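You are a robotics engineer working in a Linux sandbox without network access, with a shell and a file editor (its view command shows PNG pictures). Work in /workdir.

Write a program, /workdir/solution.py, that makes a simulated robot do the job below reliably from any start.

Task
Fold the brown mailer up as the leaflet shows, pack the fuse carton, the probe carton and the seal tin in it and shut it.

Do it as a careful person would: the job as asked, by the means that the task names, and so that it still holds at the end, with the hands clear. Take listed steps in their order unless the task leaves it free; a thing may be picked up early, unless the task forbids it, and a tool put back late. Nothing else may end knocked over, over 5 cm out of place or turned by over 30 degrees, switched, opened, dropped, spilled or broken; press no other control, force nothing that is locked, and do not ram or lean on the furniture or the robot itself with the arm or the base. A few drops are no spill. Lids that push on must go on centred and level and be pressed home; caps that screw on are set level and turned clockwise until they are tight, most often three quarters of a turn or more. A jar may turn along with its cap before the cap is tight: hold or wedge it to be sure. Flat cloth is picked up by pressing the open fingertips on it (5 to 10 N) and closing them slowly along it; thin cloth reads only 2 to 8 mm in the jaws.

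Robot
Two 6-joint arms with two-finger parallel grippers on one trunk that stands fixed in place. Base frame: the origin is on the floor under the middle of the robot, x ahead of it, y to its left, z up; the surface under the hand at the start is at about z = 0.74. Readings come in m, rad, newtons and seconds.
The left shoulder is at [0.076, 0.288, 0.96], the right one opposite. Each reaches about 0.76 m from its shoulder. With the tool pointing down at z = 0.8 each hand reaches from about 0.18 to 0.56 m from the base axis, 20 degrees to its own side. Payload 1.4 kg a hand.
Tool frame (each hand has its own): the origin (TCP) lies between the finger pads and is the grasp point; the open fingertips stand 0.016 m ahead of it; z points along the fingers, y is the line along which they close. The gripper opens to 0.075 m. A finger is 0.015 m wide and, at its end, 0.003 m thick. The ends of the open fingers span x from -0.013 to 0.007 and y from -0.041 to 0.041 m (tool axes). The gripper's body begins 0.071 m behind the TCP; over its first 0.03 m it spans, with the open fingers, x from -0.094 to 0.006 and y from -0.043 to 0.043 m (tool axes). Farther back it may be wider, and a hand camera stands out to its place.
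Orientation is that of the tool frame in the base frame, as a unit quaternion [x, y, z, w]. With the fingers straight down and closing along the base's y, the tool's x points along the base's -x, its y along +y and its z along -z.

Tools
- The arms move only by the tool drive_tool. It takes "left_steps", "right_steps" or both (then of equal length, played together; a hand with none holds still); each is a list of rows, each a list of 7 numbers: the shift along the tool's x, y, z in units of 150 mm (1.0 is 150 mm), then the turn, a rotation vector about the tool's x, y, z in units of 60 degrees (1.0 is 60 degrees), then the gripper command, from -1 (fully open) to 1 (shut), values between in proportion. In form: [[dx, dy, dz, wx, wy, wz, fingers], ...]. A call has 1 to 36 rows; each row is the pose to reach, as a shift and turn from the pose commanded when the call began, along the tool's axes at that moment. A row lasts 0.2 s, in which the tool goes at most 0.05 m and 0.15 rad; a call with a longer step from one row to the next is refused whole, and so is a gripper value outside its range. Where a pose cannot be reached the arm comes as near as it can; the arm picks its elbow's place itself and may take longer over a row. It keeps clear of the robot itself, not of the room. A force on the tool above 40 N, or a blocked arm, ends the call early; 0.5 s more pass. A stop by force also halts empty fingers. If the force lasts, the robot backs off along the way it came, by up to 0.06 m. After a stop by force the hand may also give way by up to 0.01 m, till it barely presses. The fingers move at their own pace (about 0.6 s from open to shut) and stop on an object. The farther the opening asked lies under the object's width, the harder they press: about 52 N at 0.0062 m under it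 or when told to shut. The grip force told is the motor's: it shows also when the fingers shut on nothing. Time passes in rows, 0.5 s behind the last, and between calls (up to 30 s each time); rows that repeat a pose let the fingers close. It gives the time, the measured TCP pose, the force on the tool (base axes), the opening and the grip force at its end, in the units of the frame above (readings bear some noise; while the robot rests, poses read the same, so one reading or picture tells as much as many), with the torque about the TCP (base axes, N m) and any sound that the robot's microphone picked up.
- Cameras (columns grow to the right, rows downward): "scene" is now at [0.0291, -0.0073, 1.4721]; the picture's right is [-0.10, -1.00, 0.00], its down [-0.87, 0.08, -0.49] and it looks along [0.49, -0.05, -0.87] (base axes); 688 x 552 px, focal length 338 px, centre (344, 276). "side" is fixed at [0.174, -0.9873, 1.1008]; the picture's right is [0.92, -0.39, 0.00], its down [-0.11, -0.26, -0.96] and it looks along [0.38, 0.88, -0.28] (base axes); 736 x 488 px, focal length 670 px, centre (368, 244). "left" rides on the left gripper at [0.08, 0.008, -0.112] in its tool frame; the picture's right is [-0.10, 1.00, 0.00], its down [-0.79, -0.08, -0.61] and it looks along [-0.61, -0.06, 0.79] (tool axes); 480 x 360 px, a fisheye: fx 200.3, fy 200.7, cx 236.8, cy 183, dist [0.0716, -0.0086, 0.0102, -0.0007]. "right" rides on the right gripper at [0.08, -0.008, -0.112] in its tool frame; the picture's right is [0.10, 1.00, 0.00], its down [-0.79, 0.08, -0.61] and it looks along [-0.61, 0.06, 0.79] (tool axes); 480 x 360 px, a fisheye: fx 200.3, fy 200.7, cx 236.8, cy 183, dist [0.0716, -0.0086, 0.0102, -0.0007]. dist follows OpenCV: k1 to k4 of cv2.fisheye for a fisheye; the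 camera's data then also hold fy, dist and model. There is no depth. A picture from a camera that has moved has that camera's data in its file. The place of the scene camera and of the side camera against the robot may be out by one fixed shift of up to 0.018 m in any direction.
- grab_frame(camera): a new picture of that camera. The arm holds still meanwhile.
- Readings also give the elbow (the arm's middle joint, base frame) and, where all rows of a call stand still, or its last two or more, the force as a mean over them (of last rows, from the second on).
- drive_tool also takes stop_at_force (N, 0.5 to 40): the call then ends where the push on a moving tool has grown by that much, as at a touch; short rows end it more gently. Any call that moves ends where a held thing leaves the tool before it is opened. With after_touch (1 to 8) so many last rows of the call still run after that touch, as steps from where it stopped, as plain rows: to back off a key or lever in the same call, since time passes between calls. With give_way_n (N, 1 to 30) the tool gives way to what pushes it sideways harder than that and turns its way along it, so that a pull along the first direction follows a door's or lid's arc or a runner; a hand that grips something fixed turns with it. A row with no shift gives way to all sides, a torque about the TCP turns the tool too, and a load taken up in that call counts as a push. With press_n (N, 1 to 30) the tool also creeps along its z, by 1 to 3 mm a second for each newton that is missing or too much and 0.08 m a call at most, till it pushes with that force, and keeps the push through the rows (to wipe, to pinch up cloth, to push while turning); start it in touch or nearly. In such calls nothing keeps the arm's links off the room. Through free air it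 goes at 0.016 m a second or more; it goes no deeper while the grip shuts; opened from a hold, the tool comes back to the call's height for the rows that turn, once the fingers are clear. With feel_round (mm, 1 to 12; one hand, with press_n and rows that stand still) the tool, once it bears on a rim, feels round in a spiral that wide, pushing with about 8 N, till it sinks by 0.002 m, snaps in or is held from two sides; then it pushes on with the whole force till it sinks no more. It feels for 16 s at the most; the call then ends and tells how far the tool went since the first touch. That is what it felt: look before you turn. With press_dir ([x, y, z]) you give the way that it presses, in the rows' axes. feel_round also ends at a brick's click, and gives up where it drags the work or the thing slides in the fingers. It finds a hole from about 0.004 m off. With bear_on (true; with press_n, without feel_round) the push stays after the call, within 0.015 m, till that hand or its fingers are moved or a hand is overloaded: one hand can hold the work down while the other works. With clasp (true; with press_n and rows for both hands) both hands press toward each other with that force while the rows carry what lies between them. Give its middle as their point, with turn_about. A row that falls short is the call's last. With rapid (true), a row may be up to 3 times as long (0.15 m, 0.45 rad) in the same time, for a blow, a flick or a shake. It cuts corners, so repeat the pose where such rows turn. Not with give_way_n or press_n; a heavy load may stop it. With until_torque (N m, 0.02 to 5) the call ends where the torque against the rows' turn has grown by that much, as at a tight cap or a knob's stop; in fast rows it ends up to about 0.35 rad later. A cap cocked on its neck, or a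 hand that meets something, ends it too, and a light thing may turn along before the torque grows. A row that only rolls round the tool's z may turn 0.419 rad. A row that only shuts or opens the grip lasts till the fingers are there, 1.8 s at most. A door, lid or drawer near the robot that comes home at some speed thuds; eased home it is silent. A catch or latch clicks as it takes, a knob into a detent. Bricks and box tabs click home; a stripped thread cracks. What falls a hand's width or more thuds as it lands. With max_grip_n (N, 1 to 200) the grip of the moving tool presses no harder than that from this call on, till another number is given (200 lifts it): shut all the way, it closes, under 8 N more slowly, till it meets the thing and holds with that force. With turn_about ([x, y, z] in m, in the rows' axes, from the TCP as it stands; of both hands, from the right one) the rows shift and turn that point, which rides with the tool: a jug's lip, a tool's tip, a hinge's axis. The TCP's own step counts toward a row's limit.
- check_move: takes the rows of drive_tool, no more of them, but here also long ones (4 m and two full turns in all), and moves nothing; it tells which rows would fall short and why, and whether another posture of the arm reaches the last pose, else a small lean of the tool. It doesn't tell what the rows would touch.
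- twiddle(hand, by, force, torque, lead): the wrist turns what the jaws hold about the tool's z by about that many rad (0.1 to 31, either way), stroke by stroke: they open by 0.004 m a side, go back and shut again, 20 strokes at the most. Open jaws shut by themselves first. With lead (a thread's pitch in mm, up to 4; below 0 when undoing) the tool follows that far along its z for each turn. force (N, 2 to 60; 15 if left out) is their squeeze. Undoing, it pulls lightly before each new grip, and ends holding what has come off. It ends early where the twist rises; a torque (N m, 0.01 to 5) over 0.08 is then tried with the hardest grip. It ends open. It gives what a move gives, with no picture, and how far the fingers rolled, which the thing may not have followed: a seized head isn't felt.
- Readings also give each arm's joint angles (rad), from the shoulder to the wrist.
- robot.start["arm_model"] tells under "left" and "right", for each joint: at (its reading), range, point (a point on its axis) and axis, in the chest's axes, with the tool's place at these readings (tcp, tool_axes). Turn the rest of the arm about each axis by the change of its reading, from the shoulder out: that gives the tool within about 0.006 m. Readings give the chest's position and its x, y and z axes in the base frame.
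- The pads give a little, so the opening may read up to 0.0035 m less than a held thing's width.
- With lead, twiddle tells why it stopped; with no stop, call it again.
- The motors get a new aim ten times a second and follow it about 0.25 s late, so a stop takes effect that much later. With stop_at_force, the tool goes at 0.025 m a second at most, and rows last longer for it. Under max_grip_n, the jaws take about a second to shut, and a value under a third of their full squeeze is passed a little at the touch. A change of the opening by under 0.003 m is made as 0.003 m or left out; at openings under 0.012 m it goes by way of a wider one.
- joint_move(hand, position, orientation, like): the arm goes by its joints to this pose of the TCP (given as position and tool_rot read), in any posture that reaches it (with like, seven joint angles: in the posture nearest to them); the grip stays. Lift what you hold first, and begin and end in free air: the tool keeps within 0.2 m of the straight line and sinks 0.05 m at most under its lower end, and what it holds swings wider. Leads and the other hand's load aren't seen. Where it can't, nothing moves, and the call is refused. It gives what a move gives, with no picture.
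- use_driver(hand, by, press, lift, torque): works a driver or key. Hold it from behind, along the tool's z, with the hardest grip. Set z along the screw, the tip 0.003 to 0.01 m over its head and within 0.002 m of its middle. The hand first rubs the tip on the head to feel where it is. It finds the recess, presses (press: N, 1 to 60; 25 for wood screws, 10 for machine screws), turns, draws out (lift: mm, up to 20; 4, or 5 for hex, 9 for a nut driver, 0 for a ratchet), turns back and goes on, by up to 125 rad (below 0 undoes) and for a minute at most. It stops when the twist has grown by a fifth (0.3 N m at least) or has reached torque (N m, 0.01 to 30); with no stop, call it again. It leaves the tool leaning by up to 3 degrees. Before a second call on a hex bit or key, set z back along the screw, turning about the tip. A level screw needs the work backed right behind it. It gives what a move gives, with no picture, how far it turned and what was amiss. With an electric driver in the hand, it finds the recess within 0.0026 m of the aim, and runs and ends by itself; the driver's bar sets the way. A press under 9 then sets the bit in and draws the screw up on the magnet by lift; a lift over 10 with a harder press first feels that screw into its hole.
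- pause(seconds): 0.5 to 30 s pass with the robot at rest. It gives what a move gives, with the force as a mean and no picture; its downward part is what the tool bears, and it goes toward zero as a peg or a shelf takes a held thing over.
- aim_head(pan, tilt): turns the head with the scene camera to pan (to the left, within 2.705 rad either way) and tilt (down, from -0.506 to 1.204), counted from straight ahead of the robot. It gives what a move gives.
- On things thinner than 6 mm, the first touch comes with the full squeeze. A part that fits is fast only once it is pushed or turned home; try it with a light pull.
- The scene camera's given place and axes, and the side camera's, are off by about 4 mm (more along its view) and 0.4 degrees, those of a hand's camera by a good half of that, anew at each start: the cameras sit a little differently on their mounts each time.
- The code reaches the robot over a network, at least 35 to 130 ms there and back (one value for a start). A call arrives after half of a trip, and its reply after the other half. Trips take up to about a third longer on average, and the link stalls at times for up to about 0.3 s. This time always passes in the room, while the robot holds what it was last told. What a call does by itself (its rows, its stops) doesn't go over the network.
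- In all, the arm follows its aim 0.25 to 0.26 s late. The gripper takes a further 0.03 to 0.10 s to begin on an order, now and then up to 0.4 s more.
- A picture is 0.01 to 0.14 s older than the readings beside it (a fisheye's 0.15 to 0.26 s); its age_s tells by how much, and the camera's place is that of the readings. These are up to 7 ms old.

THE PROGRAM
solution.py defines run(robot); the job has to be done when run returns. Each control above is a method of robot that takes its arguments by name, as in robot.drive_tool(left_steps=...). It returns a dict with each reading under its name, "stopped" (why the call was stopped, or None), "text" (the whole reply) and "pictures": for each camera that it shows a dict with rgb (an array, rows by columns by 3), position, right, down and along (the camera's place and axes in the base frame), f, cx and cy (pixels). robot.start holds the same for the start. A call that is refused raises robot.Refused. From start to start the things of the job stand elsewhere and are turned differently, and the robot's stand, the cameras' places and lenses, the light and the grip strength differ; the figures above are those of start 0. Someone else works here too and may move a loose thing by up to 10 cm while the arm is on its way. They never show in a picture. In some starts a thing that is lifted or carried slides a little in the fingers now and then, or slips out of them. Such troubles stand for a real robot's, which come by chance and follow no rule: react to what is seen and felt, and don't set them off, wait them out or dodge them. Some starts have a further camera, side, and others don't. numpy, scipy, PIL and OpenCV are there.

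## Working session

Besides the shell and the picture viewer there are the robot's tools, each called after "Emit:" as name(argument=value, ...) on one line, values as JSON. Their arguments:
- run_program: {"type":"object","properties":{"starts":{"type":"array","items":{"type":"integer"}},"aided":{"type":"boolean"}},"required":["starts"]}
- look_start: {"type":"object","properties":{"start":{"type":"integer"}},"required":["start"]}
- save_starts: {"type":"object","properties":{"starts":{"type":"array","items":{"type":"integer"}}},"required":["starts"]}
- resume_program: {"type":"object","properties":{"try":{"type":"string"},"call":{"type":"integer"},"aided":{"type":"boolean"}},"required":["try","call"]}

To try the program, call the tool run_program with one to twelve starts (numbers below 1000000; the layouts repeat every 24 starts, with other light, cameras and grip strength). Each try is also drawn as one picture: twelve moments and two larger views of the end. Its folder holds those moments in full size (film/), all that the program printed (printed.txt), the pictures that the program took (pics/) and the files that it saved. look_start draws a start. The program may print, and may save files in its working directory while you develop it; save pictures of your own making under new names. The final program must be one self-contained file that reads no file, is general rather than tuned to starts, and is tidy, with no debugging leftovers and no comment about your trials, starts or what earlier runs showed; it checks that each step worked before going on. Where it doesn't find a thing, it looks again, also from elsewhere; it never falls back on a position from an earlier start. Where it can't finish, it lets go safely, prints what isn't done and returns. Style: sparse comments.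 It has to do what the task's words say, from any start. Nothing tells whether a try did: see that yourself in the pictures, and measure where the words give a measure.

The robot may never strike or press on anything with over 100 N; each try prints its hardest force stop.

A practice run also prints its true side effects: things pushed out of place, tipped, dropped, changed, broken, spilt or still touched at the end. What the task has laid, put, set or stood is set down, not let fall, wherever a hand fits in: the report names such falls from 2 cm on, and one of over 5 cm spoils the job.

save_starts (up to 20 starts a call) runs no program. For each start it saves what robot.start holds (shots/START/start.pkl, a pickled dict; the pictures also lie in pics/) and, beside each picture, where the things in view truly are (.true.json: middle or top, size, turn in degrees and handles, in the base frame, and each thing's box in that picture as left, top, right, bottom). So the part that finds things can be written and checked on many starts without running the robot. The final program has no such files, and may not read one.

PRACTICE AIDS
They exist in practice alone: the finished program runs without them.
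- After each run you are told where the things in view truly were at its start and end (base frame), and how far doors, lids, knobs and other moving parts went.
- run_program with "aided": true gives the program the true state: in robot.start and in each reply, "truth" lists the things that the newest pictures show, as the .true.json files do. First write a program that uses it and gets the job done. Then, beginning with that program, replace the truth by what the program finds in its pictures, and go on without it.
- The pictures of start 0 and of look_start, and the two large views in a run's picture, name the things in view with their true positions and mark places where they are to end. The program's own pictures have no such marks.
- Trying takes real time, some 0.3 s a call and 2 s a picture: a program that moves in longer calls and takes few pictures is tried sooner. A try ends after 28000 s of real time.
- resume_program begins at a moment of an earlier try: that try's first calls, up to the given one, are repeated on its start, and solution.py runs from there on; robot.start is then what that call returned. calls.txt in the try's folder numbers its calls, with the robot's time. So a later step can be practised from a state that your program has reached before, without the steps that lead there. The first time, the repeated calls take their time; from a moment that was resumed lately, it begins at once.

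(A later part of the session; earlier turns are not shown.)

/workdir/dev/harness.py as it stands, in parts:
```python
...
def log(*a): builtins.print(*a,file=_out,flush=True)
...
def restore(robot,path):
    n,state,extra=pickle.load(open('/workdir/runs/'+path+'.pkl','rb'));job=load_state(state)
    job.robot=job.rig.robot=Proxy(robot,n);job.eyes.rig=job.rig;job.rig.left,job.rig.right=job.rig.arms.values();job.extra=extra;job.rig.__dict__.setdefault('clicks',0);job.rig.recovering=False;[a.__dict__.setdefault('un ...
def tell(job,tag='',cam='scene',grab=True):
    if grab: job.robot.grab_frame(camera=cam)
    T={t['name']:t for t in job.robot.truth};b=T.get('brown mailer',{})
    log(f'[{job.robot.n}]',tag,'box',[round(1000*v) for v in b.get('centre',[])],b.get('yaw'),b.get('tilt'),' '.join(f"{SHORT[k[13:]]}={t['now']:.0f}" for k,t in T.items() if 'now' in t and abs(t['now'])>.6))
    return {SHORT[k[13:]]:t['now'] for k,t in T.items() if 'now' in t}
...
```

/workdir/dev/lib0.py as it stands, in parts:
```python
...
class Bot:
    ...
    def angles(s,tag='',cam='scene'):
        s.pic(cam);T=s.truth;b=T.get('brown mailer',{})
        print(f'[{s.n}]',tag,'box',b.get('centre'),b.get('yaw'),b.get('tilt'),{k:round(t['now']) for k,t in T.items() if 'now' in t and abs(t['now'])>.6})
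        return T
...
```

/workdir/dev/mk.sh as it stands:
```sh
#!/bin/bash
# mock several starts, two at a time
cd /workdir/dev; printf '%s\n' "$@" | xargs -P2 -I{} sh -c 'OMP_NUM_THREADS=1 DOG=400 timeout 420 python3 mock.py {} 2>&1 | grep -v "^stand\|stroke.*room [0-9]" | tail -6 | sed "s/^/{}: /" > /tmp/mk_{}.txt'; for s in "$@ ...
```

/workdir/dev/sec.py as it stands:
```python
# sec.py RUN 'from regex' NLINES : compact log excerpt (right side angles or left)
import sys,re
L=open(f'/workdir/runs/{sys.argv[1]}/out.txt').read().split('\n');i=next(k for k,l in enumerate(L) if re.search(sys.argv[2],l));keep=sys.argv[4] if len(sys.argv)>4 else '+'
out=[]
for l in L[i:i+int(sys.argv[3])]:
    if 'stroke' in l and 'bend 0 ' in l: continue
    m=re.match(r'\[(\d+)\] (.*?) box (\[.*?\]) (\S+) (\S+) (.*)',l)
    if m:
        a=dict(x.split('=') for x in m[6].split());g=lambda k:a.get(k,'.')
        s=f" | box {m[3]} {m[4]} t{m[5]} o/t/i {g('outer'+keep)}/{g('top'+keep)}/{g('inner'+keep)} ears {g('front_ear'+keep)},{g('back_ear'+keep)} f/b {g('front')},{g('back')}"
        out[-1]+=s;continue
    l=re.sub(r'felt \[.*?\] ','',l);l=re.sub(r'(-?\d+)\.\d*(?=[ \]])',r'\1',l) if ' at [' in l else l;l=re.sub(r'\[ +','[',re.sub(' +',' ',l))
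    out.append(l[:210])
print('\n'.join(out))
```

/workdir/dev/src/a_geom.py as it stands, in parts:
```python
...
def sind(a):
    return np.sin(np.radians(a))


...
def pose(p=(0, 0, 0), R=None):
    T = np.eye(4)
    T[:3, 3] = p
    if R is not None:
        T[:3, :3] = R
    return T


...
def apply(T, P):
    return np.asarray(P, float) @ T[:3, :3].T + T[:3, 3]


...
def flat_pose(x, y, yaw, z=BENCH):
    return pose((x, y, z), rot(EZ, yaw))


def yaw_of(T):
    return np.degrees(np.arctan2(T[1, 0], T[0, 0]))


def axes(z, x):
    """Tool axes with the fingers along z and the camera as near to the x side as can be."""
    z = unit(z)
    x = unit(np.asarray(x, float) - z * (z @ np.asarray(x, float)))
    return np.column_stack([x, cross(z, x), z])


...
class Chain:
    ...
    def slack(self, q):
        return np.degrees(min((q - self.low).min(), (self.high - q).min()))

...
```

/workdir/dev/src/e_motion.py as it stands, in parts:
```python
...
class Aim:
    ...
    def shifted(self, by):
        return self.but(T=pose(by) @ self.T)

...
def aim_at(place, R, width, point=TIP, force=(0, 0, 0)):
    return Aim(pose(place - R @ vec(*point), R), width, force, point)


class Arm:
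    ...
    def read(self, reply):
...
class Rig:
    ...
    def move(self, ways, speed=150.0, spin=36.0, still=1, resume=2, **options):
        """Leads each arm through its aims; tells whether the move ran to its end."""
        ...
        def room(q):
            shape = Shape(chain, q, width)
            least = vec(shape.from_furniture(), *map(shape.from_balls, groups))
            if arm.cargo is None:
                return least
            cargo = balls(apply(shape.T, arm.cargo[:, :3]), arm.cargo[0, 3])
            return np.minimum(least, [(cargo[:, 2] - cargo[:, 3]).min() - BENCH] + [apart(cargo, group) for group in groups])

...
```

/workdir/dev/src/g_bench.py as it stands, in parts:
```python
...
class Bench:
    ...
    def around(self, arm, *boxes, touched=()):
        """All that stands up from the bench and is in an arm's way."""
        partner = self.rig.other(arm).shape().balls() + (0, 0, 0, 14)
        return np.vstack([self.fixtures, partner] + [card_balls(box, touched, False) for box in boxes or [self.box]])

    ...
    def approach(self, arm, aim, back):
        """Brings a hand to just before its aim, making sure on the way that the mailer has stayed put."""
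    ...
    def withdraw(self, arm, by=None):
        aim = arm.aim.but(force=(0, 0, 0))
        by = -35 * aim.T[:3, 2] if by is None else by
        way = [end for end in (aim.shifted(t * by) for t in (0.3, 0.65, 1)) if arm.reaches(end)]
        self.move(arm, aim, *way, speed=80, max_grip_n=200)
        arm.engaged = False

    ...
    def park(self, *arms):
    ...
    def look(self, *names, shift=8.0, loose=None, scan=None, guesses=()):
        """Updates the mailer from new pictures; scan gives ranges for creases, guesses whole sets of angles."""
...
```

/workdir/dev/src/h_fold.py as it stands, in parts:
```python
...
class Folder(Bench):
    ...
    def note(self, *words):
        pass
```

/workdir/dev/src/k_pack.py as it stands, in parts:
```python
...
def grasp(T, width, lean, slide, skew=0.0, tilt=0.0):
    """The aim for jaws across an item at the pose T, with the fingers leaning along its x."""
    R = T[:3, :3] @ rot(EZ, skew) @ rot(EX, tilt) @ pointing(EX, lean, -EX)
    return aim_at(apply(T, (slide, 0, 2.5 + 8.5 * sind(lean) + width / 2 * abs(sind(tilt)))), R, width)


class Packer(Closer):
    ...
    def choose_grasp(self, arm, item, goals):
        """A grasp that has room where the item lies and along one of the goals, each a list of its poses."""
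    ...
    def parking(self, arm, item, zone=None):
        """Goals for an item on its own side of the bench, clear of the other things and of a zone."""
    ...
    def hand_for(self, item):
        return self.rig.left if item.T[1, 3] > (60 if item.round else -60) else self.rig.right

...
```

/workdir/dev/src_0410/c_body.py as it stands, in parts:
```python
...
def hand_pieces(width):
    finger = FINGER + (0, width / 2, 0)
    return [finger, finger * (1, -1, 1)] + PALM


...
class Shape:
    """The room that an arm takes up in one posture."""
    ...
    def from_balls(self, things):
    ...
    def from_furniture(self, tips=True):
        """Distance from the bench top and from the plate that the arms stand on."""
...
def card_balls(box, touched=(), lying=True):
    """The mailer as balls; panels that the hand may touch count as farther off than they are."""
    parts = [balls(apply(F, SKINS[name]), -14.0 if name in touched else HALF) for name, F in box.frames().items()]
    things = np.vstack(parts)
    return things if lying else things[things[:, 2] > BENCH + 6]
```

```bash
cd /workdir; cut -c1-230 runs/053_start20/out.txt | sed 's/felt \[[^]]*\]//'; ls runs/053_start20/pics | tail -40 | grep png | tr '\n' ' '
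```

```text
[295] fit  m=1.00 s=1.00 n=229 [442.2   2.9 740. ] -89.1 | true [445, 3, 741] -89.0 front=63~0(nan) back=75~0(nan)
widths [75, 75, 55, 36] room [13, 12, 9, 10]
[298] fit  m=0.95 s=1.00 n=315 [441.5   2.4 740. ] -89.1 | true [445, 3, 741] -89.0 
[300] on ears l at [-105.3  -15.    62.4] off [-2.7 -7.5 -9.8] push [-0.5 -0.  -6.6]  w 75.0
[301] on ears box [445, 3, 742] -89.0 0 front_ear-=84 back_ear-=84 front=62 back=74 front_ear+=83 back_ear+=82
[302] ears l at [-105.9  -15.    61.3] off [ -3.2 -10.1  -9.3] push [ 0.3  0.9 -9.6]  w 75.0
[303] ears box [445, 3, 742] -89.0 0 front_ear-=84 back_ear-=84 front=62 back=74 front_ear+=83 back_ear+=82
[304] ears l at [-105.6   -8.6   60.3] off [-3.  -6.3 -7.2] push [  0.7   0.7 -12.5]  w 54.6
[305] ears box [445, 3, 742] -89.0 0 front_ear-=84 back_ear-=84 front=75 back=74 front_ear+=83 back_ear+=82
[306] ears l at [-106.2   -3.1   56.7] off [-3.6 -3.1 -6.1] push [  0.6  -0.2 -14.1]  w 35.6
[307] ears box [445, 3, 742] -89.0 0 front_ear-=84 back_ear-=83 front=86 back=76 front_ear+=83 back_ear+=82
[311] fit  m=1.00 s=1.00 n=229 [442.    2.8 740. ] -89.1 | true [445, 3, 741] -89.0 front=64~0(nan) back=77~0(nan)
widths [75, 75, 67, 49] room [15, 14, 13, 13]
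[314] fit  m=0.97 s=1.00 n=360 [441.7   2.3 740. ] -89.0 | true [445, 3, 741] -89.0 
[316] on ears l at [-99.9  -9.5  73.2] off [ 2.3 -1.3  1.8] push [  0.2   0.7 -10.9]  w 75.0
[317] on ears box [445, 3, 742] -89.0 0 front_ear-=87 back_ear-=84 front=70 back=76 tuck=17 front_ear+=83
[318] ears l at [-99.8  -9.   72.4] off [ 2.4 -3.5  2.3] push [  0.9   1.6 -13.5]  w 75.0
[319] ears box [445, 3, 742] -89.0 0 front_ear-=88 back_ear-=84 front=70 back=76 tuck=17 front_ear+=83
[320] ears l at [-101.    -1.9   70.5] off [1.2 0.9 3.1] push [  1.5   1.  -16.8]  w 66.9
[321] ears box [445, 3, 741] -89.0 0 front_ear-=85 back_ear-=84 front=79 back=75 tuck=17 front_ear+=83
[322] ears l at [-102.2    0.6   66.8] off [0.  0.8 3.7] push [  1.6   0.6 -18.9]  w 47.6
[323] ears box [445, 3, 741] -89.0 0 front_ear-=83 back_ear-=83 front=88 back=79 tuck=17 front_ear+=83
[327] fit  m=1.00 s=1.00 n=226 [441.6   2.7 740. ] -89.1 | true [445, 3, 741] -89.0 front=70~6(nan) back=79~0(nan)
334_left.png 340_scene.png 342_scene.png 343_left.png 346_side.png 348_side.png 350_side.png 352_side.png 356_scene.png 358_scene.png 359_left.png 362_side.png 364_side.png 366_side.png 368_side.png 372_scene.png 
```

```bash
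cd /workdir; cat > solution.py <<'E'
exec(open('/workdir/dev/harness.py').read())
def ears(self,arm,m,stance,point,thick,force,end=95):
    def places(box,out):
        edge = np.interp(out, (0,36, 58), (128,125.5, 113))
        a, b = (box.on(wall + "_ear" + SIDE[m], m * (EAR_X + out), side * edge, HALF) for wall, side in (("front", -1), ("back", 1)))
        return (a+b)/2,(b - a) @ box.dir(0, 1) - thick
    out=next(o for o in range(26,58) if places(self.box,o)[1]<OPEN)
    R, way = self.axes(-m, stance)[0], []
    for t in np.linspace(0, 1, 4):
        box = self.box.but({wall: self.box.angles[wall] * (1 - t) + end * t for wall in ("front", "back")})
        place,width=places(box,out)
        way.append(aim_at(place, R, width, point, -(0.7 + 0.3 * t) * force * EZ))
    log('out',out,'widths',[round(a.width) for a in way],'room',[round(self.room(arm,a,self.around(arm,touched=CREASES))) for a in way])
    self.approach(arm, way[0], 30 * EZ)
    self.move(arm, way[0].but(force=(0, 0, 0)), way[0], speed=20)
    self.note("on ears", arm,'side')
    for a in way[1:]:
        self.move(arm, a, speed=8, still=2); self.note("ears", arm,'side')
def run(robot):
    job=restore(robot,'052_start20/cp_9');L=job.rig.left
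    job.park();job.look(loose={'front':3,'back':3})
    for k in range(3):
        ears(job,L,-1,(0,66,180),(6,0,0),7,16)
        job.withdraw(L,35*EZ);job.look('scene','left',loose={'front':8,'back':8});tell(job,'free','side')
E
dev/mk.sh 20
```

```text
20:     job=JOBS[-1];pic=Picture(camera,d,cast=1);pic.given=pic.T.copy();job.eyes.place(pic);m=draw_mailer(pic,(job.box or s.box).frames())
20:                                                                      ~~~~~~~~~~~~~~^^^^^
20:   File "/workdir/dev/src/f_eyes.py", line 30, in place
20:     arm, k = self.rig.arms[pic.name], 12 * HANDS.index(pic.name)
20:              ~~~~~~~~~~~~~^^^^^^^^^^
20: KeyError: 'side'
```

Emit:
resume_program(try="052_start20", call=290, aided=true)

```text
start 20: the program ran to its end; ended at 652 s after 53 calls; force stops 0; side effects: none; picture: runs/054_start20/film.png
truly, at the start (base frame, m): brown mailer middle [0.504, 0.062, 0.741], turned 139.0 degrees; fuse carton middle [0.356, 0.361, 0.748], turned -115.0 degrees; brown mailer inside top [0.501, 0.059, 0.743], turned 139.0 degrees; probe carton middle [0.655, 0.267, 0.75], turned -76.0 degrees; seal tin middle [0.575, -0.431, 0.748], turned 88.0 degrees; brown mailer right lid wing middle [0.294, -0.008, 0.741], turned to 0.0 degrees (shut 90.0, open 0.0); brown mailer tuck flap middle [0.32, -0.149, 0.741], turned to -0.0 degrees (shut 90.0, open 0.0); brown mailer lid middle [0.38, -0.081, 0.741], turned to -0.0 degrees (shut 90.0, open 0.0); brown mailer right back ear middle [0.35, 0.071, 0.741], turned to 0.0 degrees (shut 90.0, open 0.0); brown mailer back wall middle [0.441, -0.01, 0.741], turned to -0.0 degrees (shut 90.0, open 0.0); brown mailer left lid wing middle [0.464, -0.155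, 0.741], turned to 0.0 degrees (shut 90.0, open 0.0); brown mailer right outer wall middle [0.404, 0.149, 0.741], turned to 0.0 degrees (shut 90.0, open 0.0); brown mailer right wall top middle [0.376, 0.173, 0.741], turned to 0.0 degrees (shut 90.0, open 0.0); brown mailer right inner wall middle [0.348, 0.197, 0.741], turned to 0.0 degrees (shut 90.0, open 0.0); brown mailer left back ear middle [0.535, -0.09, 0.741], turned to 0.0 degrees (shut 90.0, open 0.0); brown mailer left outer wall middle [0.604, -0.025, 0.741], turned to 0.0 degrees (shut 90.0, open 0.0)
truly, at the end (base frame, m): brown mailer middle [0.445, 0.002, 0.741], turned -89.0 degrees; fuse carton middle [0.359, 0.385, 0.748], turned -163.0 degrees; brown mailer inside top [0.449, 0.002, 0.743], turned -89.0 degrees; probe carton middle [0.655, 0.267, 0.75], turned -76.0 degrees; seal tin middle [0.575, -0.431, 0.748], turned 88.0 degrees; brown mailer left back ear middle [0.483, 0.101, 0.778], turned to 83.5 degrees (shut 90.0, open 0.0); brown mailer left front ear middle [0.398, 0.099, 0.781], turned to 83.8 degrees (shut 90.0, open 0.0); brown mailer left lid wing middle [0.526, 0.116, 0.868], turned to 0.0 degrees (shut 90.0, open 0.0); brown mailer left outer wall middle [0.443, 0.135, 0.742], turned to 0.3 degrees (shut 90.0, open 0.0); brown mailer left wall top middle [0.442, 0.172, 0.742], turned to 0.1 degrees (shut 90.0, open 0.0); brown mailer lid middle [0.528, 0.004, 0.868], turned to -0.6 degrees (shut 90.0, open 0.0); brown mailer back wall middle [0.512, 0.004, 0.775], turned to 81.0 degrees (shut 90.0, open 0.0); brown mailer front wall middle [0.373, 0.001, 0.773], turned to 71.5 degrees (shut 90.0, open 0.0); brown mailer left inner wall middle [0.442, 0.209, 0.742], turned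 to -0.0 degrees (shut 90.0, open 0.0); brown mailer tuck flap middle [0.534, 0.004, 0.957], turned to 17.4 degrees (shut 90.0, open 0.0); brown mailer right front ear middle [0.401, -0.097, 0.781], turned to 82.7 degrees (shut 90.0, open 0.0)
truly, parts that move: brown mailer right lid wing turns from 90 (shut) to 0 (open) degrees: 0 at the start, 0 to 0 on the way, 0 at the end; brown mailer tuck flap turns from 90 (shut) to 0 (open) degrees: -0 at the start, -0 to 17.4 on the way, 17.4 at the end; brown mailer lid turns from 90 (shut) to 0 (open) degrees: -0 at the start, -0.7 to 0.3 on the way, -0.6 at the end; brown mailer right back ear turns from 90 (shut) to 0 (open) degrees: 0 at the start, 0 to 82.1 on the way, 82.1 at the end; brown mailer back wall turns from 90 (shut) to 0 (open) degrees: -0 at the start, -0 to 90.4 on the way, 81 at the end; brown mailer left lid wing turns from 90 (shut) to 0 (open) degrees: 0 at the start, 0 to 0 on the way, 0 at the end; brown mailer right outer wall turns from 90 (shut) to 0 (open) degrees: 0 at the start, 0 to 0.2 on the way, 0.2 at the end; brown mailer right wall top turns from 90 (shut) to 0 (open) degrees: 0 at the start, 0 to 0 on the way, -0 at the end
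```

```bash
cd /workdir; cat > dev/e.sh <<'E'
#!/bin/bash
python3 /workdir/dev/sec.py $1 "${2:-.}" ${3:-200} ${4:-+}
E
chmod +x dev/e.sh; dev/e.sh 054_start20 . 200 -
```

```text
[295] fit m=1.00 s=1.00 n=229 [442.3 2.9 740. ] -89.1 | true [445, 3, 741] -89.0 front=63~0(nan) back=75~0(nan)
out 46 widths [74, 53, 34, 17] room [14, 13, 12, 8]
[298] fit m=0.97 s=1.00 n=366 [441.7 2.7 740. ] -89.0 | true [445, 3, 741] -89.0 
[300] on ears l at [-104 -4 74] off [0 2 3] push [1 0 -13] w 74.8 | box [445, 3, 742] -89.0 t0 o/t/i ././. ears 86,84 f/b 66,74
[302] ears l at [-105 -0 70] off [-0 4 2] push [1 -0 -15] w 52.6 | box [445, 3, 741] -89.0 t0 o/t/i ././. ears 83,85 f/b 80,74
[304] ears l at [-106 0 65] off [-0 2 3 ] push [1 -0 -17 ] w 33.3 | box [445, 3, 741] -89.0 t0 o/t/i ././. ears 83,84 f/b 84,81
[306] ears l at [-106 0 58] off [-1 1 2] push [1 0 -18] w 14.8 | box [445, 3, 741] -89.0 t0 o/t/i ././. ears 83,84 f/b 90,89
[310] fit m=0.99 s=1.00 n=380 [441.6 2.7 740. ] -88.9 | true [445, 3, 741] -89.0 front=72~0(72) back=81~0(81) | box [445, 3, 741] -89.0 t0 o/t/i ././. ears 84,84 f/b 72,81
out 38 widths [75, 59, 45, 32] room [13, 13, 12, 11]
[314] fit m=0.96 s=1.00 n=356 [441.4 2.7 740. ] -88.8 | true [445, 3, 741] -89.0 
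[316] on ears l at [-103 -4 73] off [0 1 2] push [0 0 -12] w 72.2 | box [445, 3, 742] -89.0 t0 o/t/i ././. ears 85,84 f/b 72,81
[318] ears l at [-104 1 70] off [-0 5 1] push [1 -0 -14] w 59.1 | box [445, 3, 741] -89.0 t0 o/t/i ././. ears 83,84 f/b 82,81
[320] ears l at [-104 2 66] off [-1 4 1] push [0 -0 -15] w 44.8 | box [445, 3, 741] -89.0 t0 o/t/i ././. ears 82,84 f/b 85,85
[322] ears l at [-104 2 62] off [-0 2 1] push [1 -0 -18] w 30.5 | box [445, 2, 741] -89.0 t0 o/t/i ././. ears 84,85 f/b 88,90
[326] fit m=0.97 s=1.00 n=362 [441.7 2.4 740. ] -88.9 | true [445, 2, 741] -89.0 front=72~0(72) back=81~0(81) | box [445, 2, 741] -89.0 t0 o/t/i ././. ears 84,84 f/b 72,81
out 38 widths [74, 59, 45, 32] room [13, 13, 12, 11]
[330] fit m=0.96 s=1.00 n=358 [441.6 2.5 740. ] -88.8 | true [445, 2, 741] -89.0 
[332] on ears l at [-102 -3 72] off [0 2 1] push [0 0 -13] w 72.0 | box [445, 2, 742] -89.0 t0 o/t/i ././. ears 85,84 f/b 73,81
[334] ears l at [-103 1 69] off [-0 5 1] push [1 -0 -14] w 59.1 | box [445, 2, 741] -89.0 t0 o/t/i ././. ears 82,84 f/b 83,80
[336] ears l at [-104 2 66] off [-0 4 1] push [1 -0 -16] w 44.2 | box [445, 2, 741] -89.0 t0 o/t/i ././. ears 82,84 f/b 85,85
[338] ears l at [-105 2 62] off [-2 2 1] push [1 -0 -17] w 30.2 | box [445, 2, 741] -89.0 t0 o/t/i ././. ears 81,83 f/b 88,90
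[342] fit m=0.98 s=1.00 n=365 [441.8 2.5 740. ] -88.9 | true [445, 2, 741] -89.0 front=72~0(72) back=81~0(81) | box [445, 2, 741] -89.0 t0 o/t/i ././. ears 84,84 f/b 72,81
```

```bash
cd /workdir; python3 dev/sec.py 052_start23 'lift the right side' 110 | cut -c1-200 | sed -n '20,75p'
```

```text
[469] pressed r at [94 -25 68] off [-1 -3 -3] push [0 0 -26] w 8.4 | box [449, 3, 742] -88.0 t0 o/t/i 90/70/111 ears 90,90 f/b .,86
[471] eased r at [93 -23 70] off [-2 -1 -1] push [0 0 -6] w 8.4 | box [449, 3, 742] -88.0 t0 o/t/i 90/70/110 ears 90,90 f/b .,86
[474] -- roll the right side in
[479] fit m=0.94 s=0.94 n=198 [446.5 7.7 740. ] -87.3 | true [449, 3, 741] -88.0 front=85~5(nan) back=85~0(nan) outer+=89~1(nan)
[482] fit m=0.93 s=0.93 n=344 [446.2 6. 740. ] -87.4 | true [449, 3, 741] -88.0 
[484] on ears l at [-103 2 68 ] off [3 3 3] push [-0 -0 -7] w 42.4 | box [449, 3, 741] -88.0 t0 o/t/i ././. ears 86,. f/b 88,83
[486] ears held l at [-105 2 62] off [1 2 4] push [0 -0 -12] w 23.6 | box [449, 3, 742] -88.0 t0 o/t/i ././. ears 85,. f/b 88,87
[491] astride r at [86 17 119] off [-5 39 47] push [-3 -0 -12] w 27.2 | box [460, 1, 741] -82.0 t0 o/t/i 47/52/68 ears 85,84 f/b .,.
[493] shut r at [77 17 117 ] off [-18 39 45 ] push [0 -3 -13] w 0.0 | box [460, 1, 741] -83.0 t0 o/t/i 47/47/73 ears .,86 f/b .,88
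 ![495] stopped in row 13 (right hand): the force on the tool passed its limit at 161 N (the readings are from after the stop); the commanded pose is now the measured one
[497] pressed r at [87 -12 61] off [0 0 0] push [-0 0 -1] w 0.0 | box [451, -13, 741] -87.0 t0 o/t/i 26/49/76 ears 80,81 f/b .,89
[499] eased r at [97 -23 63] off [2 -1 -8] push [0 -1 -2] w 0.0 | box [449, -13, 741] -88.0 t0 o/t/i ./49/65 ears 77,80 f/b .,92
[501] shut r at [96 -27 64] off [1 -5 -7] push [0 -1 -8] w 0.0 | box [449, -15, 741] -89.0 t0 o/t/i ./49/65 ears 68,76 f/b .,92
[503] pressed r at [97 -29 63] off [2 -7 -8] push [1 -2 -23] w 0.0 | box [449, -15, 741] -89.0 t0 o/t/i ./49/65 ears 68,76 f/b .,92
[505] eased r at [98 -28 63] off [2 -6 -8] push [0 -1 -2] w 0.0 | box [449, -15, 741] -89.0 t0 o/t/i ./49/65 ears 68,76 f/b .,92
[507] shut r at [93 -28 64] off [-1 -6 -7] push [1 -1 -17] w 0.0 | box [449, -15, 741] -89.0 t0 o/t/i ./49/65 ears 65,73 f/b .,92
[509] pressed r at [95 -30 63] off [-0 -8 -8] push [1 -2 -23] w 0.0 | box [449, -15, 741] -89.0 t0 o/t/i ./49/65 ears 65,73 f/b .,92
[511] eased r at [96 -28 64 ] off [0 -6 -8 ] push [1 -1 -2 ] w 0.0 | box [449, -15, 741] -89.0 t0 o/t/i ./49/65 ears 65,73 f/b .,92
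[514] -- roll the right side in
[521] fit m=0.77 s=0.77 n=218 [447.4 -102. 740. ] -84.8 | true [448, -107, 741] -86.0 front=90~6(nan) back=78~0(nan) outer+=18~4(11)
[521] -- slide cost 1.05 [('outer-', -140, -35, 50, 80)]
[524] fit m=0.74 s=0.70 n=453 [448.7 -107.1 740. ] -84.9 | true [448, -107, 741] -86.0 front=90~1(68)
[524] -- slide cost 1.05 [('outer-', -140, 35, 35, 80)]
[527] fit m=0.76 s=0.76 n=335 [447.8 -103. 740. ] -84.8 | true [448, -107, 741] -86.0 front=90~1(68)
[527] -- slide cost 1.05 [('outer-', -140, -35, 50, 80)]
[530] fit m=0.75 s=0.69 n=459 [448.8 -107.1 740. ] -84.9 | true [448, -107, 741] -86.0 front=91~1(68)
[530] -- slide cost 1.05 [('outer-', -140, 35, 50, 80)]
[533] fit m=0.74 s=0.74 n=353 [448.4 -103.6 740. ] -84.8 | true [448, -107, 741] -86.0 front=91~1(68) tuck=23~1(19)
[536] slid l at [-243 39 4] off [-4 3 1] push [-2 0 -10] w 0.0 | box [448, -97, 742] -85.0 t0 o/t/i ././. ears .,73 f/b 68,77
[539] -- move the mailer
[541] fit m=0.79 s=0.79 n=217 [447.1 -92.5 740. ] -84.2 | true [448, -97, 741] -85.0 
[541] -- slide cost 1.05 [('outer-', -140, -35, 20, 80)]
[544] fit m=0.78 s=0.71 n=333 [447.6 -95.3 740. ] -84.1 | true [448, -97, 741] -85.0 front=91~1(68)
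[547] slid l at [-223 -31 5] off [6 1 2] push [-5 -0 -8] w 0.0 | box [435, -34, 742] -91.0 t0 o/t/i ././. ears 65,73 f/b 68,74
[550] -- move the mailer
[552] fit m=0.89 s=0.89 n=218 [430.2 -20.7 740. ] -90.0 | true [432, -24, 742] -91.0 
[552] -- slide cost 1.05 [('outer-', -140, -35, 35, 80)]
[555] fit m=0.87 s=0.88 n=335 [431. -22. 740.] -90.2 | true [432, -24, 742] -91.0 front=91~1(68)
[558] slid l at [-156 -30 4] off [5 -3 1] push [-3 2 -10] w 0.0 | box [436, -13, 742] -93.0 t0 o/t/i ././. ears 65,73 f/b 68,73
[561] -- move the mailer
[563] fit m=0.89 s=0.89 n=220 [437.9 -4.3 740. ] -92.5 | true [440, -7, 742] -94.0 
[566] fit m=0.82 s=0.89 n=364 [437.9 -5.8 740. ] -92.5 | true [440, -7, 742] -94.0 front=92~1(68)
[568] on ears l at [-108 1 61] off [-1 -7 -4] push [0 0 -6] w 50.4 | box [441, -8, 742] -94.0 t0 o/t/i ././. ears .,73 f/b 64,80
[570] ears held l at [-125 -26 19] off [-17 -25 -39 ] push [-0 -0 -1] w 25.2 | box [440, -19, 741] -84.0 t0 o/t/i ././. ears 65,73 f/b 66,78
[574] half r at [62 3 62] off [0 11 24] push [-4 5 -14] w 43.6 | box [455, -11, 741] -78.0 t0 o/t/i 92/24/84 ears 162,112 f/b 76,.
 ![576] stopped in row 3 (right hand): the force on the tool passed its limit at 42 N (the readings are from after the stop); the commanded pose is now the measured one
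[578] more r at [69 12 66] off [0 0 0] push [-0 -0 -2] w 41.0 | box [461, -1, 741] -78.0 t0 o/t/i 87/36/70 ears 149,89 f/b 74,.
Trying to roll the right side in: the wall stuck.
[587] -- roll the right side in
[588] fit m=0.92 s=0.92 n=219 [452.6 12.8 740. ] -73.8 | true [455, 8, 742] -75.0 front=90~6(nan) back=79~0(nan) outer+=43~1(nan)
== FAILED the right side Failed('could not roll the right side in')
 File "/workdir/dev/src/z_job.py", line 34, in step
 raise Failed(f"could not {what}")
```

```bash
cd /workdir; python3 dev/sec.py 052_start4 'pack the probe' 60 | cut -c1-260 | grep -v "box \[" | sed 's/fuse [^|]*| prob[^|]*|//' | head -50
```

```text
[541] -- pack the probe carton
[543] fit m=0.98 s=0.98 n=214 [391.9 1.9 740. ] -89.6 | true [391, -6, 741] -91.0 
[544] found prob [390. 44.2] -1 IN[-42.3 -1.6 3. ] ([390, 36, 753] 179.0 0) | fuse [330.5 504.4] 37 ([338, 498, 748] 37.0 0) | seal [327. -409.8] 0 ([320, -418, 748] -1.0 0)
[545] found prob [390. 44.2] -1 IN[-42.3 -1.6 3. ] ([390, 36, 753] 179.0 0) | fuse [330.8 505.7] 37 ([338, 498, 748] 37.0 0) | seal [327. -409.8] 0 ([320, -418, 748] -1.0 0)
[546] found prob [390. 42.8] 3 IN[-40.9 -1.7 3. ] ([390, 36, 753] 179.0 0) | fuse [330.8 505.7] 37 ([338, 498, 748] 37.0 0) | seal [327. -409.8] 0 ([320, -418, 748] -1.0 0)
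[549] found prob [390. 42.8] 3 IN[-40.9 -1.7 3. ] ([390, 36, 753] 179.0 0) | fuse [330.8 510.2] 38 ([338, 498, 748] 37.0 0) | seal [327. -409.8] 0 ([320, -418, 748] -1.0 0)
[561] fit m=0.92 s=0.96 n=419 [392.4 2.4 740. ] -89.4 | true [391, -6, 741] -91.0 front=84~0(90)
[565] -- pack the fuse carton
[567] fit m=0.97 s=0.97 n=212 [392.1 4.6 740. ] -89.8 | true [391, -3, 741] -91.0 
[568] found prob [390. 42.8] 3 IN[-38.3 -2. 3. ] ([391, 50, 753] 174.0 0) | fuse [396.7 6.3] -1 IN[-1.8 4.6 3. ] ([393, -1, 751] -1.0 0) | seal [327. -409.8] 0 ([320, -418, 748] -1.0 0)
[569] found prob [390. 42.8] 3 IN[-38.3 -2. 3. ] ([391, 50, 753] 174.0 0) | fuse [396.7 6.3] -1 IN[-1.8 4.6 3. ] ([393, -1, 751] -1.0 0) | seal [327.5 -410.1] 0 ([320, -418, 748] -1.0 0)
[570] found prob [390.3 57.3] -3 IN[-52.7 -1.7 3. ] ([391, 50, 753] 174.0 0) | fuse [397. 6.2] -1 IN[-1.6 4.9 3. ] ([393, -1, 751] -1.0 0) | seal [327.5 -410.1] 0 ([320, -418, 748] -1.0 0)
[573] found prob [390.3 57.3] -3 IN[-52.7 -1.7 3. ] ([391, 50, 753] 174.0 0) | fuse [397. 6.2] -1 IN[-1.6 4.9 3. ] ([393, -1, 751] -1.0 0) | seal [328.1 -412. ] 0 ([320, -418, 748] -1.0 0)
[586] -- pack the seal tin
[588] fit m=0.98 s=0.98 n=213 [392.1 4.6 740. ] -89.8 | true [391, -3, 741] -91.0 
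[589] found prob [390.3 57.3] -3 IN[-52.8 -1.7 3. ] ([391, 50, 753] 174.0 0) | fuse [397. 6.2] -1 IN[-1.6 4.9 3. ] ([393, -1, 751] -1.0 0) | seal [330.7 -389.7] 0 ([323, -397, 748] -20.0 0)
[590] found prob [390.3 57.3] -3 IN[-52.8 -1.7 3. ] ([391, 50, 753] 174.0 0) | fuse [397. 6.] -1 IN[-1.4 4.9 3. ] ([393, -1, 751] -1.0 0) | seal [330.7 -389.7] 0 ([323, -397, 748] -20.0 0)
[593] found prob [390.3 57.3] -3 IN[-52.8 -1.7 3. ] ([391, 50, 753] 174.0 0) | fuse [397. 6.] -1 IN[-1.4 4.9 3. ] ([393, -1, 751] -1.0 0) | seal [330.1 -390.7] 0 ([323, -397, 748] -20.0 0)
[606] -- pack the seal tin
[608] fit m=0.97 s=0.97 n=213 [392.2 4.5 740.1] -89.8 | true [391, -3, 741] -91.0 
[609] found prob [390.3 57.3] -3 IN[-52.8 -1.8 3. ] ([391, 50, 753] 174.0 0) | fuse [397. 6.] -1 IN[-1.5 4.8 3. ] ([393, -1, 751] -1.0 0) | seal [330.3 -389.7] 0 ([323, -398, 748] -40.0 0)
[610] found prob [390.3 57. ] -2 IN[-52.5 -1.8 3. ] ([391, 50, 753] 174.0 0) | fuse [397.3 5.9] -1 IN[-1.4 5.1 3. ] ([393, -1, 751] -1.0 0) | seal [330.3 -389.7] 0 ([323, -398, 748] -40.0 0)
[613] found prob [390.3 57. ] -2 IN[-52.5 -1.8 3. ] ([391, 50, 753] 174.0 0) | fuse [397.3 5.9] -1 IN[-1.4 5.1 3. ] ([393, -1, 751] -1.0 0) | seal [330.4 -391. ] 0 ([323, -398, 748] -40.0 0)
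[626] -- pack the seal tin
[628] fit m=0.97 s=0.97 n=213 [392.3 4.6 740.1] -89.8 | true [391, -3, 741] -91.0 
[629] found prob [390.3 57. ] -2 IN[-52.4 -1.8 3. ] ([391, 50, 753] 174.0 0) | fuse [397.3 5.9] -1 IN[-1.3 5.1 2.9] ([393, -1, 751] -1.0 0) | seal [333.1 -392.5] 0 ([326, -399, 748] -60.0 0)
[630] found prob [390.7 57.2] -2 IN[-52.6 -1.4 3. ] ([391, 50, 753] 174.0 0) | fuse [397.1 6.2] -1 IN[-1.6 4.8 2.9] ([393, -1, 751] -1.0 0) | seal [333.1 -392.5] 0 ([326, -399, 748] -60.0 0)
[633] found prob [390.7 57.2] -2 IN[-52.6 -1.4 3. ] ([391, 50, 753] 174.0 0) | fuse [397.1 6.2] -1 IN[-1.6 4.8 2.9] ([393, -1, 751] -1.0 0) | seal [332.8 -393.2] 0 ([326, -399, 748] -60.0 0)
[646] -- pack the seal tin
[648] fit m=0.98 s=0.98 n=213 [392.1 4.5 740.1] -89.8 | true [391, -3, 741] -91.0 
```

```bash
cd /workdir; for a in "16 102" "11 90" "23 105" "23 123" "8 85"; do set -- $a; echo "--- $1"; grep -B4 -A5 "!\[$2\]" runs/052_start$1/out.txt | sed 's/felt \[[^]]*\]//; s/  */ /g' | cut -c1-210; done
```

```text
--- 16
[89] -- move the mailer
[94] fit m=0.99 s=0.99 n=228 [488.1 91.4 740. ] 112.7 | true [485, 97, 742] 113.0 
[94] -- slide cost 0.99 [('back', 70, 105, 35, -80), ('inner-', -210, -35, 50, -80)]
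[97] fit m=0.99 s=0.99 n=338 [488.1 91.6 740. ] 112.6 | true [485, 97, 742] 113.0 
 ![102] stopped in row 8 (right hand): the force on the tool passed its limit at 40 N (the readings are from after the stop); the commanded pose is now the measured one
[103] slid l at [ 33.5 144.9 4.9] off [0. 0. 0.] push [ 0.3 -0.4 -0.2] w 0.0
[104] slid box [469, 68, 742] 122.0 0 
[104] slid r at [-186.9 -64.5 -2.2] off [0. 0. 0.] push [-0.1 -0.2 -0.3] w 0.0
[105] slid box [469, 68, 742] 122.0 0 
[107] -- move the mailer
--- 11
[84] gripped l at [-277.7 238.1 7.5] off [-1.5 -2.7 1.4] push [ 0.1 0.1 -0.3] w 43.3
[85] gripped box [398, -80, 741] -75.0 0 
[88] set down l at [-569.6 79.4 7.3] off [ 1.5 -3.2 6.8] push [-1.3 3.5 -8.7] w 43.3
[89] set down box [398, -80, 741] -75.0 0 
 ![90] stopped in row 3 (left hand): the force on the tool passed its limit at 40 N (the readings are from after the stop); the commanded pose is now the measured one
[92] -- set the fuse carton aside
[95] found prob [334.3 387. ] 17 ([322, 389, 750] -162.0 0) | fuse [331.7 480.6] 33 ([325, 488, 748] 35.0 0) | seal [ 342.2 -404.1] 0 ([335, -402, 748] -28.0 0)
== checkpoint 2 call 95 t=151
== DONE 1 making room real 150
[95] -- slide cost 0.95 [('inner-', -210, -35, 20, 80), ('outer+', 140, 35, 20, -80)]
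--- 23
[94] -- move the mailer
[97] fit m=1.00 s=1.00 n=189 [456.4 40.4 740. ] 48.2 | true [459, 37, 742] 47.0 
[97] -- slide cost 0.90 [('inner+', 210, 35, 20, 0), ('inner-', -210, 35, 20, 80)]
[100] fit m=1.00 s=1.00 n=276 [455.7 40. 740. ] 48.2 | true [459, 37, 742] 47.0 
 ![105] stopped in row 13 (left hand): the force on the tool passed its limit at 40 N (the readings are from after the stop); the commanded pose is now the measured one
[106] slid l at [208. 147. 3.1] off [0. 0. 0.] push [ 0.2 -0.1 -0.3] w 0.0
[107] slid box [479, 67, 742] 69.0 0 
[107] slid r at [-162.6 -48.8 3.5] off [0. 0. 0.] push [-1.5 0.5 -0. ] w 0.0
[108] slid box [479, 67, 742] 69.0 0 
[110] -- move the mailer
--- 23
[110] -- move the mailer
[115] fit m=1.00 s=1.00 n=177 [476.1 71. 740. ] 70.2 | true [479, 67, 742] 69.0 
[115] -- slide cost 0.90 [('inner+', 210, 35, 20, 80), ('inner-', -210, 35, 50, -80)]
[118] fit m=1.00 s=1.00 n=266 [475.7 70.8 740. ] 70.1 | true [479, 67, 742] 69.0 
 ![123] stopped in row 19 (right hand): the force on the tool passed its limit at 47 N (the readings are from after the stop); the commanded pose is now the measured one
[124] slid l at [179. 229.8 2.2] off [0. 0. 0.] push [ 0.7 -6.1 -10.5] w 0.0
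[125] slid box [444, 93, 742] 84.0 0 
[125] slid r at [-135. -67.6 -0.4] off [0. 0. 0.] push [ 0. -0.2 -0.4] w 0.0
[126] slid box [444, 93, 742] 84.0 0 
[128] -- move the mailer
--- 8
== checkpoint 2 call 77 t=135
== DONE 1 making room real 126
[77] -- slide cost 1.03 [('outer-', -140, 35, 20, 0), ('tuck', 35, 280, 50, 80)]
[80] fit m=0.98 s=0.95 n=308 [290.9 -18.4 740. ] -87.6 | true [282, -17, 741] -88.0 
 ![85] stopped in row 20 (right hand): the arm was blocked; the commanded pose is now the measured one
[86] slid l at [-173.1 213.2 4.5] off [0. 0. 0.] push [-0.2 0.3 -0.6] w 0.0
[87] slid box [341, 83, 742] -133.0 0 
[87] slid r at [126.6 212.8 2.3] off [0. 0. 0.] push [-0. -0.5 -0. ] w 0.0
[88] slid box [341, 83, 742] -133.0 0 
[90] -- move the mailer
```

```bash
cd /tmp; cat > /tmp/b.py <<'E'
import os;os.chdir('/tmp')
exec(open('/workdir/dev/harness.py').read())
print=builtins.print
class R:
    start={};Refused=Exception
j=restore(R(),'052_start4/cp_11');L,Rr=j.rig.left,j.rig.right
j.box=j.box.but(T=flat_pose(392.1,4.6,-89.8))
print(j.box.T[:3,3],yaw_of(j.box.T),{k:round(v) for k,v in j.box.angles.items() if v}, 'stand',j.stand[:2,3],yaw_of(j.stand))
j.items[0].packed=j.items[1].packed=True
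item=j.items[2];item.T=flat_pose(330,-390,0)
height=3;heading,y,tilt=180,20,18;lowered_at,ends_at=55,48
height += item.size[1] / 2 * sind(tilt);gliding=height+2
way = ((lowered_at, y - 12 - 0.7 * tilt, 95), (lowered_at, y - tilt / 3, height + 26), (lowered_at, y, gliding),(ends_at, y, gliding), (ends_at, y, height))
goal = [j.box.T @ pose(place, rot(EX, tilt) @ rot(EZ, heading)) for place in way]
T=item.T;item.T=None
for lean in (2,12,22,32,42):
    o=[]
    for G in goal:
        a=grasp(G,60,lean,0);q=Rr.chain.ik(a.T)
        if q is None: o.append(None);continue
        S=Shape(Rr.chain,q,60);o.append(tuple(round(v) for v in(3*Rr.chain.slack(q),S.from_furniture(False),S.from_balls(j.standing),S.from_balls(card_balls(j.box,(),False)))))
    print(lean,o)
E
python3 b.py; cat /workdir/dev/stands.json | tr -d ' \n' | cut -c1-1200
```

```text
[392.1   4.6 740. ] -89.8 {'front': 87, 'back': 89, 'lid': 5, 'tuck': 18, 'front_ear+': 90, 'back_ear+': 90, 'outer+': 90, 'top+': 90, 'inner+': 90, 'front_ear-': 90, 'back_ear-': 90, 'outer-': 90, 'top-': 90, 'inner-': 90} stand [695. -45.] -91.0
2 [(154, 151, 372, 24), (183, 94, 327, -4), (195, 70, 312, -2), (192, 70, 313, -1), (193, 68, 312, 0)]
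12 [(184, 150, 375, 28), (192, 92, 330, -8), (193, 68, 314, -5), (197, 68, 315, -5), (196, 66, 314, -4)]
22 [(171, 146, 370, 28), (168, 88, 328, -9), (169, 64, 314, -8), (173, 64, 314, -7), (172, 62, 313, -6)]
32 [(150, 138, 353, 28), (149, 80, 313, -8), (151, 56, 300, -10), (153, 56, 300, -9), (153, 54, 300, -9)]
42 [(133, 113, 336, 25), (135, 55, 298, -7), (137, 31, 287, -11), (139, 31, 287, -11), (139, 29, 286, -11)]
{"0":[665.0,-192.5,-95,188.0,594.0],"1":[615.0,-242.5,-99,200.0,588.0],"2":[632.5,-97.5,-80,192.0,700.0],"3":[732.5,-210.0,-100,246.0,584.0],"4":[690.0,-47.5,-90,200.0,698.0],"5":[605.0,-210.0,-99,214.0,542.0],"6":[622.5,-220.0,-87,194.0,592.0],"7":[557.5,-95.0,-75,185.0,748.0],"8":[545.0,-215.0,-74,185.0,640.0],"9":[560.0,-22.5,-83,192.0,738.0],"10":[650.0,-200.0,-80,185.0,640.0],"11":[597.5,-205.0,-93,206.0,632.0],"12":[750.0,-237.5,-105,236.0,546.0],"13":[605.0,-97.5,-86,185.0,690.0],"14":[707.5,-142.5,-97,232.0,644.0],"15":[632.5,-115.0,-91,185.0,694.0],"16":[687.5,-142.5,-97,200.0,682.0],"17":[690.0,-30.0,-109,238.0,742.0],"18":[582.5,-120.0,-95,190.0,690.0],"19":[605.0,-165.0,-84,185.0,590.0],"20":[720.0,-207.5,-86,292.0,590.0],"21":[730,-262,-84,246,700],"22":[715,-167,-87,242,700],"23":[632.5,-50.0,-108,185.0,644.0]}
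```

```bash
cd /workdir; for a in "13" "15"; do echo "--- $a"; grep -v "^\[.*\] .* box \[" runs/052_start$a/out.txt | sed 's/felt \[[^]]*\]//; s/  */ /g' | cut -c1-330 | grep -A9 -m1 "DONE 0"; done;  grep "!\[84\]" runs/052_start16/out.txt
```

```text
--- 13
== DONE 0 finding the things real 69
stand [605. -97.5] -86.0 limits [ 185. 745. -564.5 690. ] doubt [np.float64(2.8), np.float64(2.7)]
[44] found prob [377.5 468.2] 24 ([362, 468, 750] 24.0 0) | fuse [420.1 344.2] 10 ([412, 351, 748] -171.0 0) | seal [ 222. -221.1] 0 ([219, -217, 748] 145.0 0)
 ![45] right hand out of reach, approached as far as the arm can: row 1 (row 1: the arm would meet the robot's body; short by 0.008 m and 0.017 rad)
[48] down r at [ 24.5 416.1 12.3] off [-2.2 -0.8 3.6] push [ 1.1 -1. -5.5] w 74.7
[51] gripped r at [ 17.2 406.4 18. ] off [ -9.4 -10.4 3.2] push [ 1.6 0.4 -4.6] w 0.0
Trying to set the seal tin aside: the seal tin is not in the jaws.
[56] -- set the seal tin aside
[57] found prob [377.5 468.2] 24 ([362, 468, 750] 24.0 0) | fuse [420.1 344.2] 10 ([412, 351, 748] -171.0 0) | seal [ 209.6 -214.1] 0 ([203, -211, 748] 148.0 0)
[60] found prob [377.5 468.2] 24 ([362, 468, 750] 24.0 0) | fuse [420.1 344.2] 10 ([412, 351, 748] -171.0 0) | seal [ 207.2 -214.5] 0 ([203, -211, 748] 148.0 0)
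--- 15
== DONE 0 finding the things real 73
stand [ 632.5 -117.5] -91.0 limits [ 185. 745. -585.4 694. ] doubt [np.float64(2.9), np.float64(2.6)]
[44] found prob [257.7 375.4] 122 ([251, 372, 750] -53.0 0) | fuse [242.8 219.1] 166 ([236, 221, 748] -16.0 0) | seal [ 337.2 -199.2] 0 ([330, -198, 748] 59.0 0)
[47] down l at [-199.3 155. 10.1] off [-0.7 -0.2 4.4] push [ 0.2 -0.5 -4.3] w 74.9
[50] gripped l at [-196.5 154.7 17.4] off [ 2.1 -0.4 4.9] push [-0.1 -0.5 -4.9] w 0.0
Trying to set the fuse carton aside: the fuse carton is not in the jaws.
[54] -- set the fuse carton aside
[55] found prob [257.7 375.4] 122 ([251, 372, 750] -53.0 0) | fuse [221.8 206.2] 140 ([220, 209, 748] -38.0 0) | seal [ 337.2 -199.2] 0 ([330, -198, 748] 59.0 0)
[58] found prob [257.7 375.4] 122 ([251, 372, 750] -53.0 0) | fuse [227. 205.9] 142 ([220, 209, 748] -38.0 0) | seal [ 337.2 -199.2] 0 ([330, -198, 748] 59.0 0)
[61] down l at [-212. 133.9 10.1] off [-1.2 -0.1 4.5] push [ 0. -0.4 -4.7] w 74.9
   ![84] left hand out of reach, approached as far as the arm can: row 29 (row 29: the arm would meet the robot's body; short by 0.004 m and 0.017 rad)
```

```bash
cd /tmp; cat > /tmp/b.py <<'E'
import os;os.chdir('/tmp')
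exec(open('/workdir/dev/harness.py').read())
print=builtins.print
class R:
    start={};Refused=Exception
for run,k in(('052_start13',2),('052_start15',1)):
    j=restore(R(),run+'/cp_1');item=j.items[k];arm=j.hand_for(item)
    for a in j.rig.arms.values(): pass
    aim,way=j.choose_grasp(arm,item,j.parking(arm,item))
    print(run,item.T[:3,3],arm.name,'z',aim.T[:3,2].round(2),'x',aim.T[:3,0].round(2))
    for h in (0,35):
        q=arm.chain.ik(aim.shifted(h*EZ).T);S=Shape(arm.chain,q,aim.width)
        print(h,np.degrees(q).round(),'furn',S.from_furniture(False).round())
        for i,p in enumerate(hand_pieces(aim.width)): P=apply(S.T,p);print('   piece',i,P[P[:,0].argmin()].round())
        for a,b,r in S.limbs: print('   limb',a.round(),b.round(),r)
E
python3 b.py; grep -h "robot's body" /workdir/runs/0[45]*/out.txt | cut -c1-200 | head -20
```

```text
052_start13 [ 220.7 -219.7  740. ] right z [-0.1  0.4 -0.9] x [-0.2 -0.9 -0.4]
0 [ 13.  10. 151.  21.  65. -65.] furn 15.0
   piece 0 [ 170. -247.  830.]
   piece 1 [ 255. -234.  742.]
   piece 2 [ 188. -256.  839.]
   piece 3 [ 189. -362.  828.]
   limb [ 243. -272.  899.] [ 219. -351.  851.] 11
   limb [ 247. -236.  887.] [ 254. -260.  942.] 36
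   limb [ 267. -253.  933.] [ 316. -242.  932.] 40
   limb [ 260. -275. 1008.] [ 251. -236. 1008.] 42
   limb [ 256. -256. 1008.] [ 292. -247.  932.] 36
   limb [ 168. -276. 1250.] [ 256. -256. 1008.] 38
   limb [ 168. -276. 1250.] [ 123. -286. 1220.] 54
   limb [  79. -296.  960.] [ 123. -286. 1220.] 42
35 [ 13.   1. 149.  32.  65. -65.] furn 15.0
   piece 0 [ 170. -247.  865.]
   piece 1 [ 255. -234.  777.]
   piece 2 [ 188. -256.  874.]
   piece 3 [ 189. -362.  863.]
   limb [ 243. -272.  934.] [ 219. -351.  886.] 11
   limb [ 247. -236.  922.] [ 254. -260.  977.] 36
   limb [ 267. -253.  968.] [ 316. -242.  967.] 40
   limb [ 260. -275. 1043.] [ 251. -236. 1043.] 42
   limb [ 256. -256. 1043.] [ 292. -247.  967.] 36
   limb [ 123. -286. 1262.] [ 256. -256. 1043.] 38
   limb [ 123. -286. 1262.] [  85. -295. 1224.] 54
   limb [  79. -296.  960.] [  85. -295. 1224.] 42
052_start15 [239.6 218.3 740. ] left z [-0.1 -0.2 -1. ] x [-0.8  0.6 -0. ]
0 [ 17.  19. 139.  24.  78. -19.] furn 5.0
   piece 0 [263. 252. 742.]
   piece 1 [215. 188. 835.]
   piece 2 [226. 204. 845.]
   piece 3 [160. 284. 870.]
   limb [274. 239. 904.] [194. 291. 886.] 11
   limb [295. 218. 880.] [301. 229. 939.] 36
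   limb [314. 224. 930.] [362. 209. 928.] 40
   limb [ 296.  208. 1004.] [ 308.  246. 1004.] 42
   limb [ 302.  227. 1004.] [338. 216. 929.] 36
   limb [ 205.  257. 1241.] [ 302.  227. 1004.] 38
   limb [ 205.  257. 1241.] [ 162.  269. 1209.] 54
   limb [ 79. 294. 960.] [ 162.  269. 1209.] 42
35 [ 17.  12. 137.  33.  78. -19.] furn 10.0
   piece 0 [263. 252. 777.]
   piece 1 [215. 188. 870.]
   piece 2 [226. 204. 880.]
   piece 3 [160. 284. 905.]
   limb [274. 239. 939.] [194. 291. 921.] 11
   limb [295. 218. 915.] [301. 229. 974.] 36
   limb [314. 224. 965.] [362. 209. 963.] 40
   limb [ 296.  208. 1039.] [ 308.  246. 1039.] 42
   limb [ 302.  227. 1039.] [338. 216. 964.] 36
   limb [ 169.  267. 1257.] [ 302.  227. 1039.] 38
   limb [ 169.  267. 1257.] [ 132.  278. 1218.] 54
   limb [ 79. 294. 960.] [ 132.  278. 1218.] 42
   ![426] right hand out of reach, approached as far as the arm can: row 7 (row 7: the arm would meet the robot's body; short by 0.01 m and 0.0 rad)
   ![68] right hand out of reach, approached as far as the arm can: row 1 (row 1: the arm would meet the robot's body; short by 0.005 m and 0.017 rad)
   ![131] left hand out of reach, approached as far as the arm can: row 17 (row 17: the arm would meet the robot's body; short by 0.004 m and 0.0 rad)
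   ![154] left hand out of reach, approached as far as the arm can: row 1 (row 1: the arm would meet the robot's body; short by 0.004 m and 0.0 rad)
   ![104] left hand out of reach, approached as far as the arm can: row 1 (row 1: the arm would meet the robot's body; short by 0.004 m and 0.0 rad)
   ![286] right hand out of reach, approached as far as the arm can: row 1 (row 1: the arm would meet the robot's body; short by 0.01 m and 0.0 rad)
   ![289] right hand out of reach, approached as far as the arm can: row 2 (row 2: the arm would meet the robot's body; short by 0.003 m and 0.0 rad)
   ![121] left hand out of reach, approached as far as the arm can: row 1 (row 1: the arm would meet the robot's body; short by 0.004 m and 0.0 rad)
   ![167] right hand out of reach, approached as far as the arm can: row 1 (row 1: the arm would meet the robot's body; short by 0.01 m and 0.017 rad)
   ![220] right hand out of reach, approached as far as the arm can: row 1 (row 1: the arm would meet the robot's body; short by 0.004 m and 0.0 rad)
   ![162] left hand out of reach, approached as far as the arm can: row 9 (row 9: the arm would meet the robot's body; short by 0.005 m and 0.0 rad)
   ![45] right hand out of reach, approached as far as the arm can: row 1 (row 1: the arm would meet the robot's body; short by 0.008 m and 0.017 rad)
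   ![61] right hand out of reach, approached as far as the arm can: row 1 (row 1: the arm would meet the robot's body; short by 0.008 m and 0.017 rad)
   ![63] right hand out of reach, approached as far as the arm can: row 1 (row 1: the arm would meet the robot's body; short by 0.006 m and 0.0 rad)
   ![65] right hand out of reach, approached as far as the arm can: row 1 (row 1: the arm would meet the robot's body; short by 0.007 m and 0.017 rad)
   ![67] right hand out of reach, approached as far as the arm can: row 1 (row 1: the arm would meet the robot's body; short by 0.007 m and 0.017 rad)
   ![81] right hand out of reach, approached as far as the arm can: row 1 (row 1: the arm would meet the robot's body; short by 0.009 m and 0.017 rad)
   ![83] right hand out of reach, approached as far as the arm can: row 4 (row 4: the arm would meet the robot's body; short by 0.007 m and 0.0 rad)
   ![85] right hand out of reach, approached as far as the arm can: row 1 (row 1: the arm would meet the robot's body; short by 0.006 m and 0.0 rad)
   ![87] right hand out of reach, approached as far as the arm can: row 1 (row 1: the arm would meet the robot's body; short by 0.007 m and 0.0 rad)
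```

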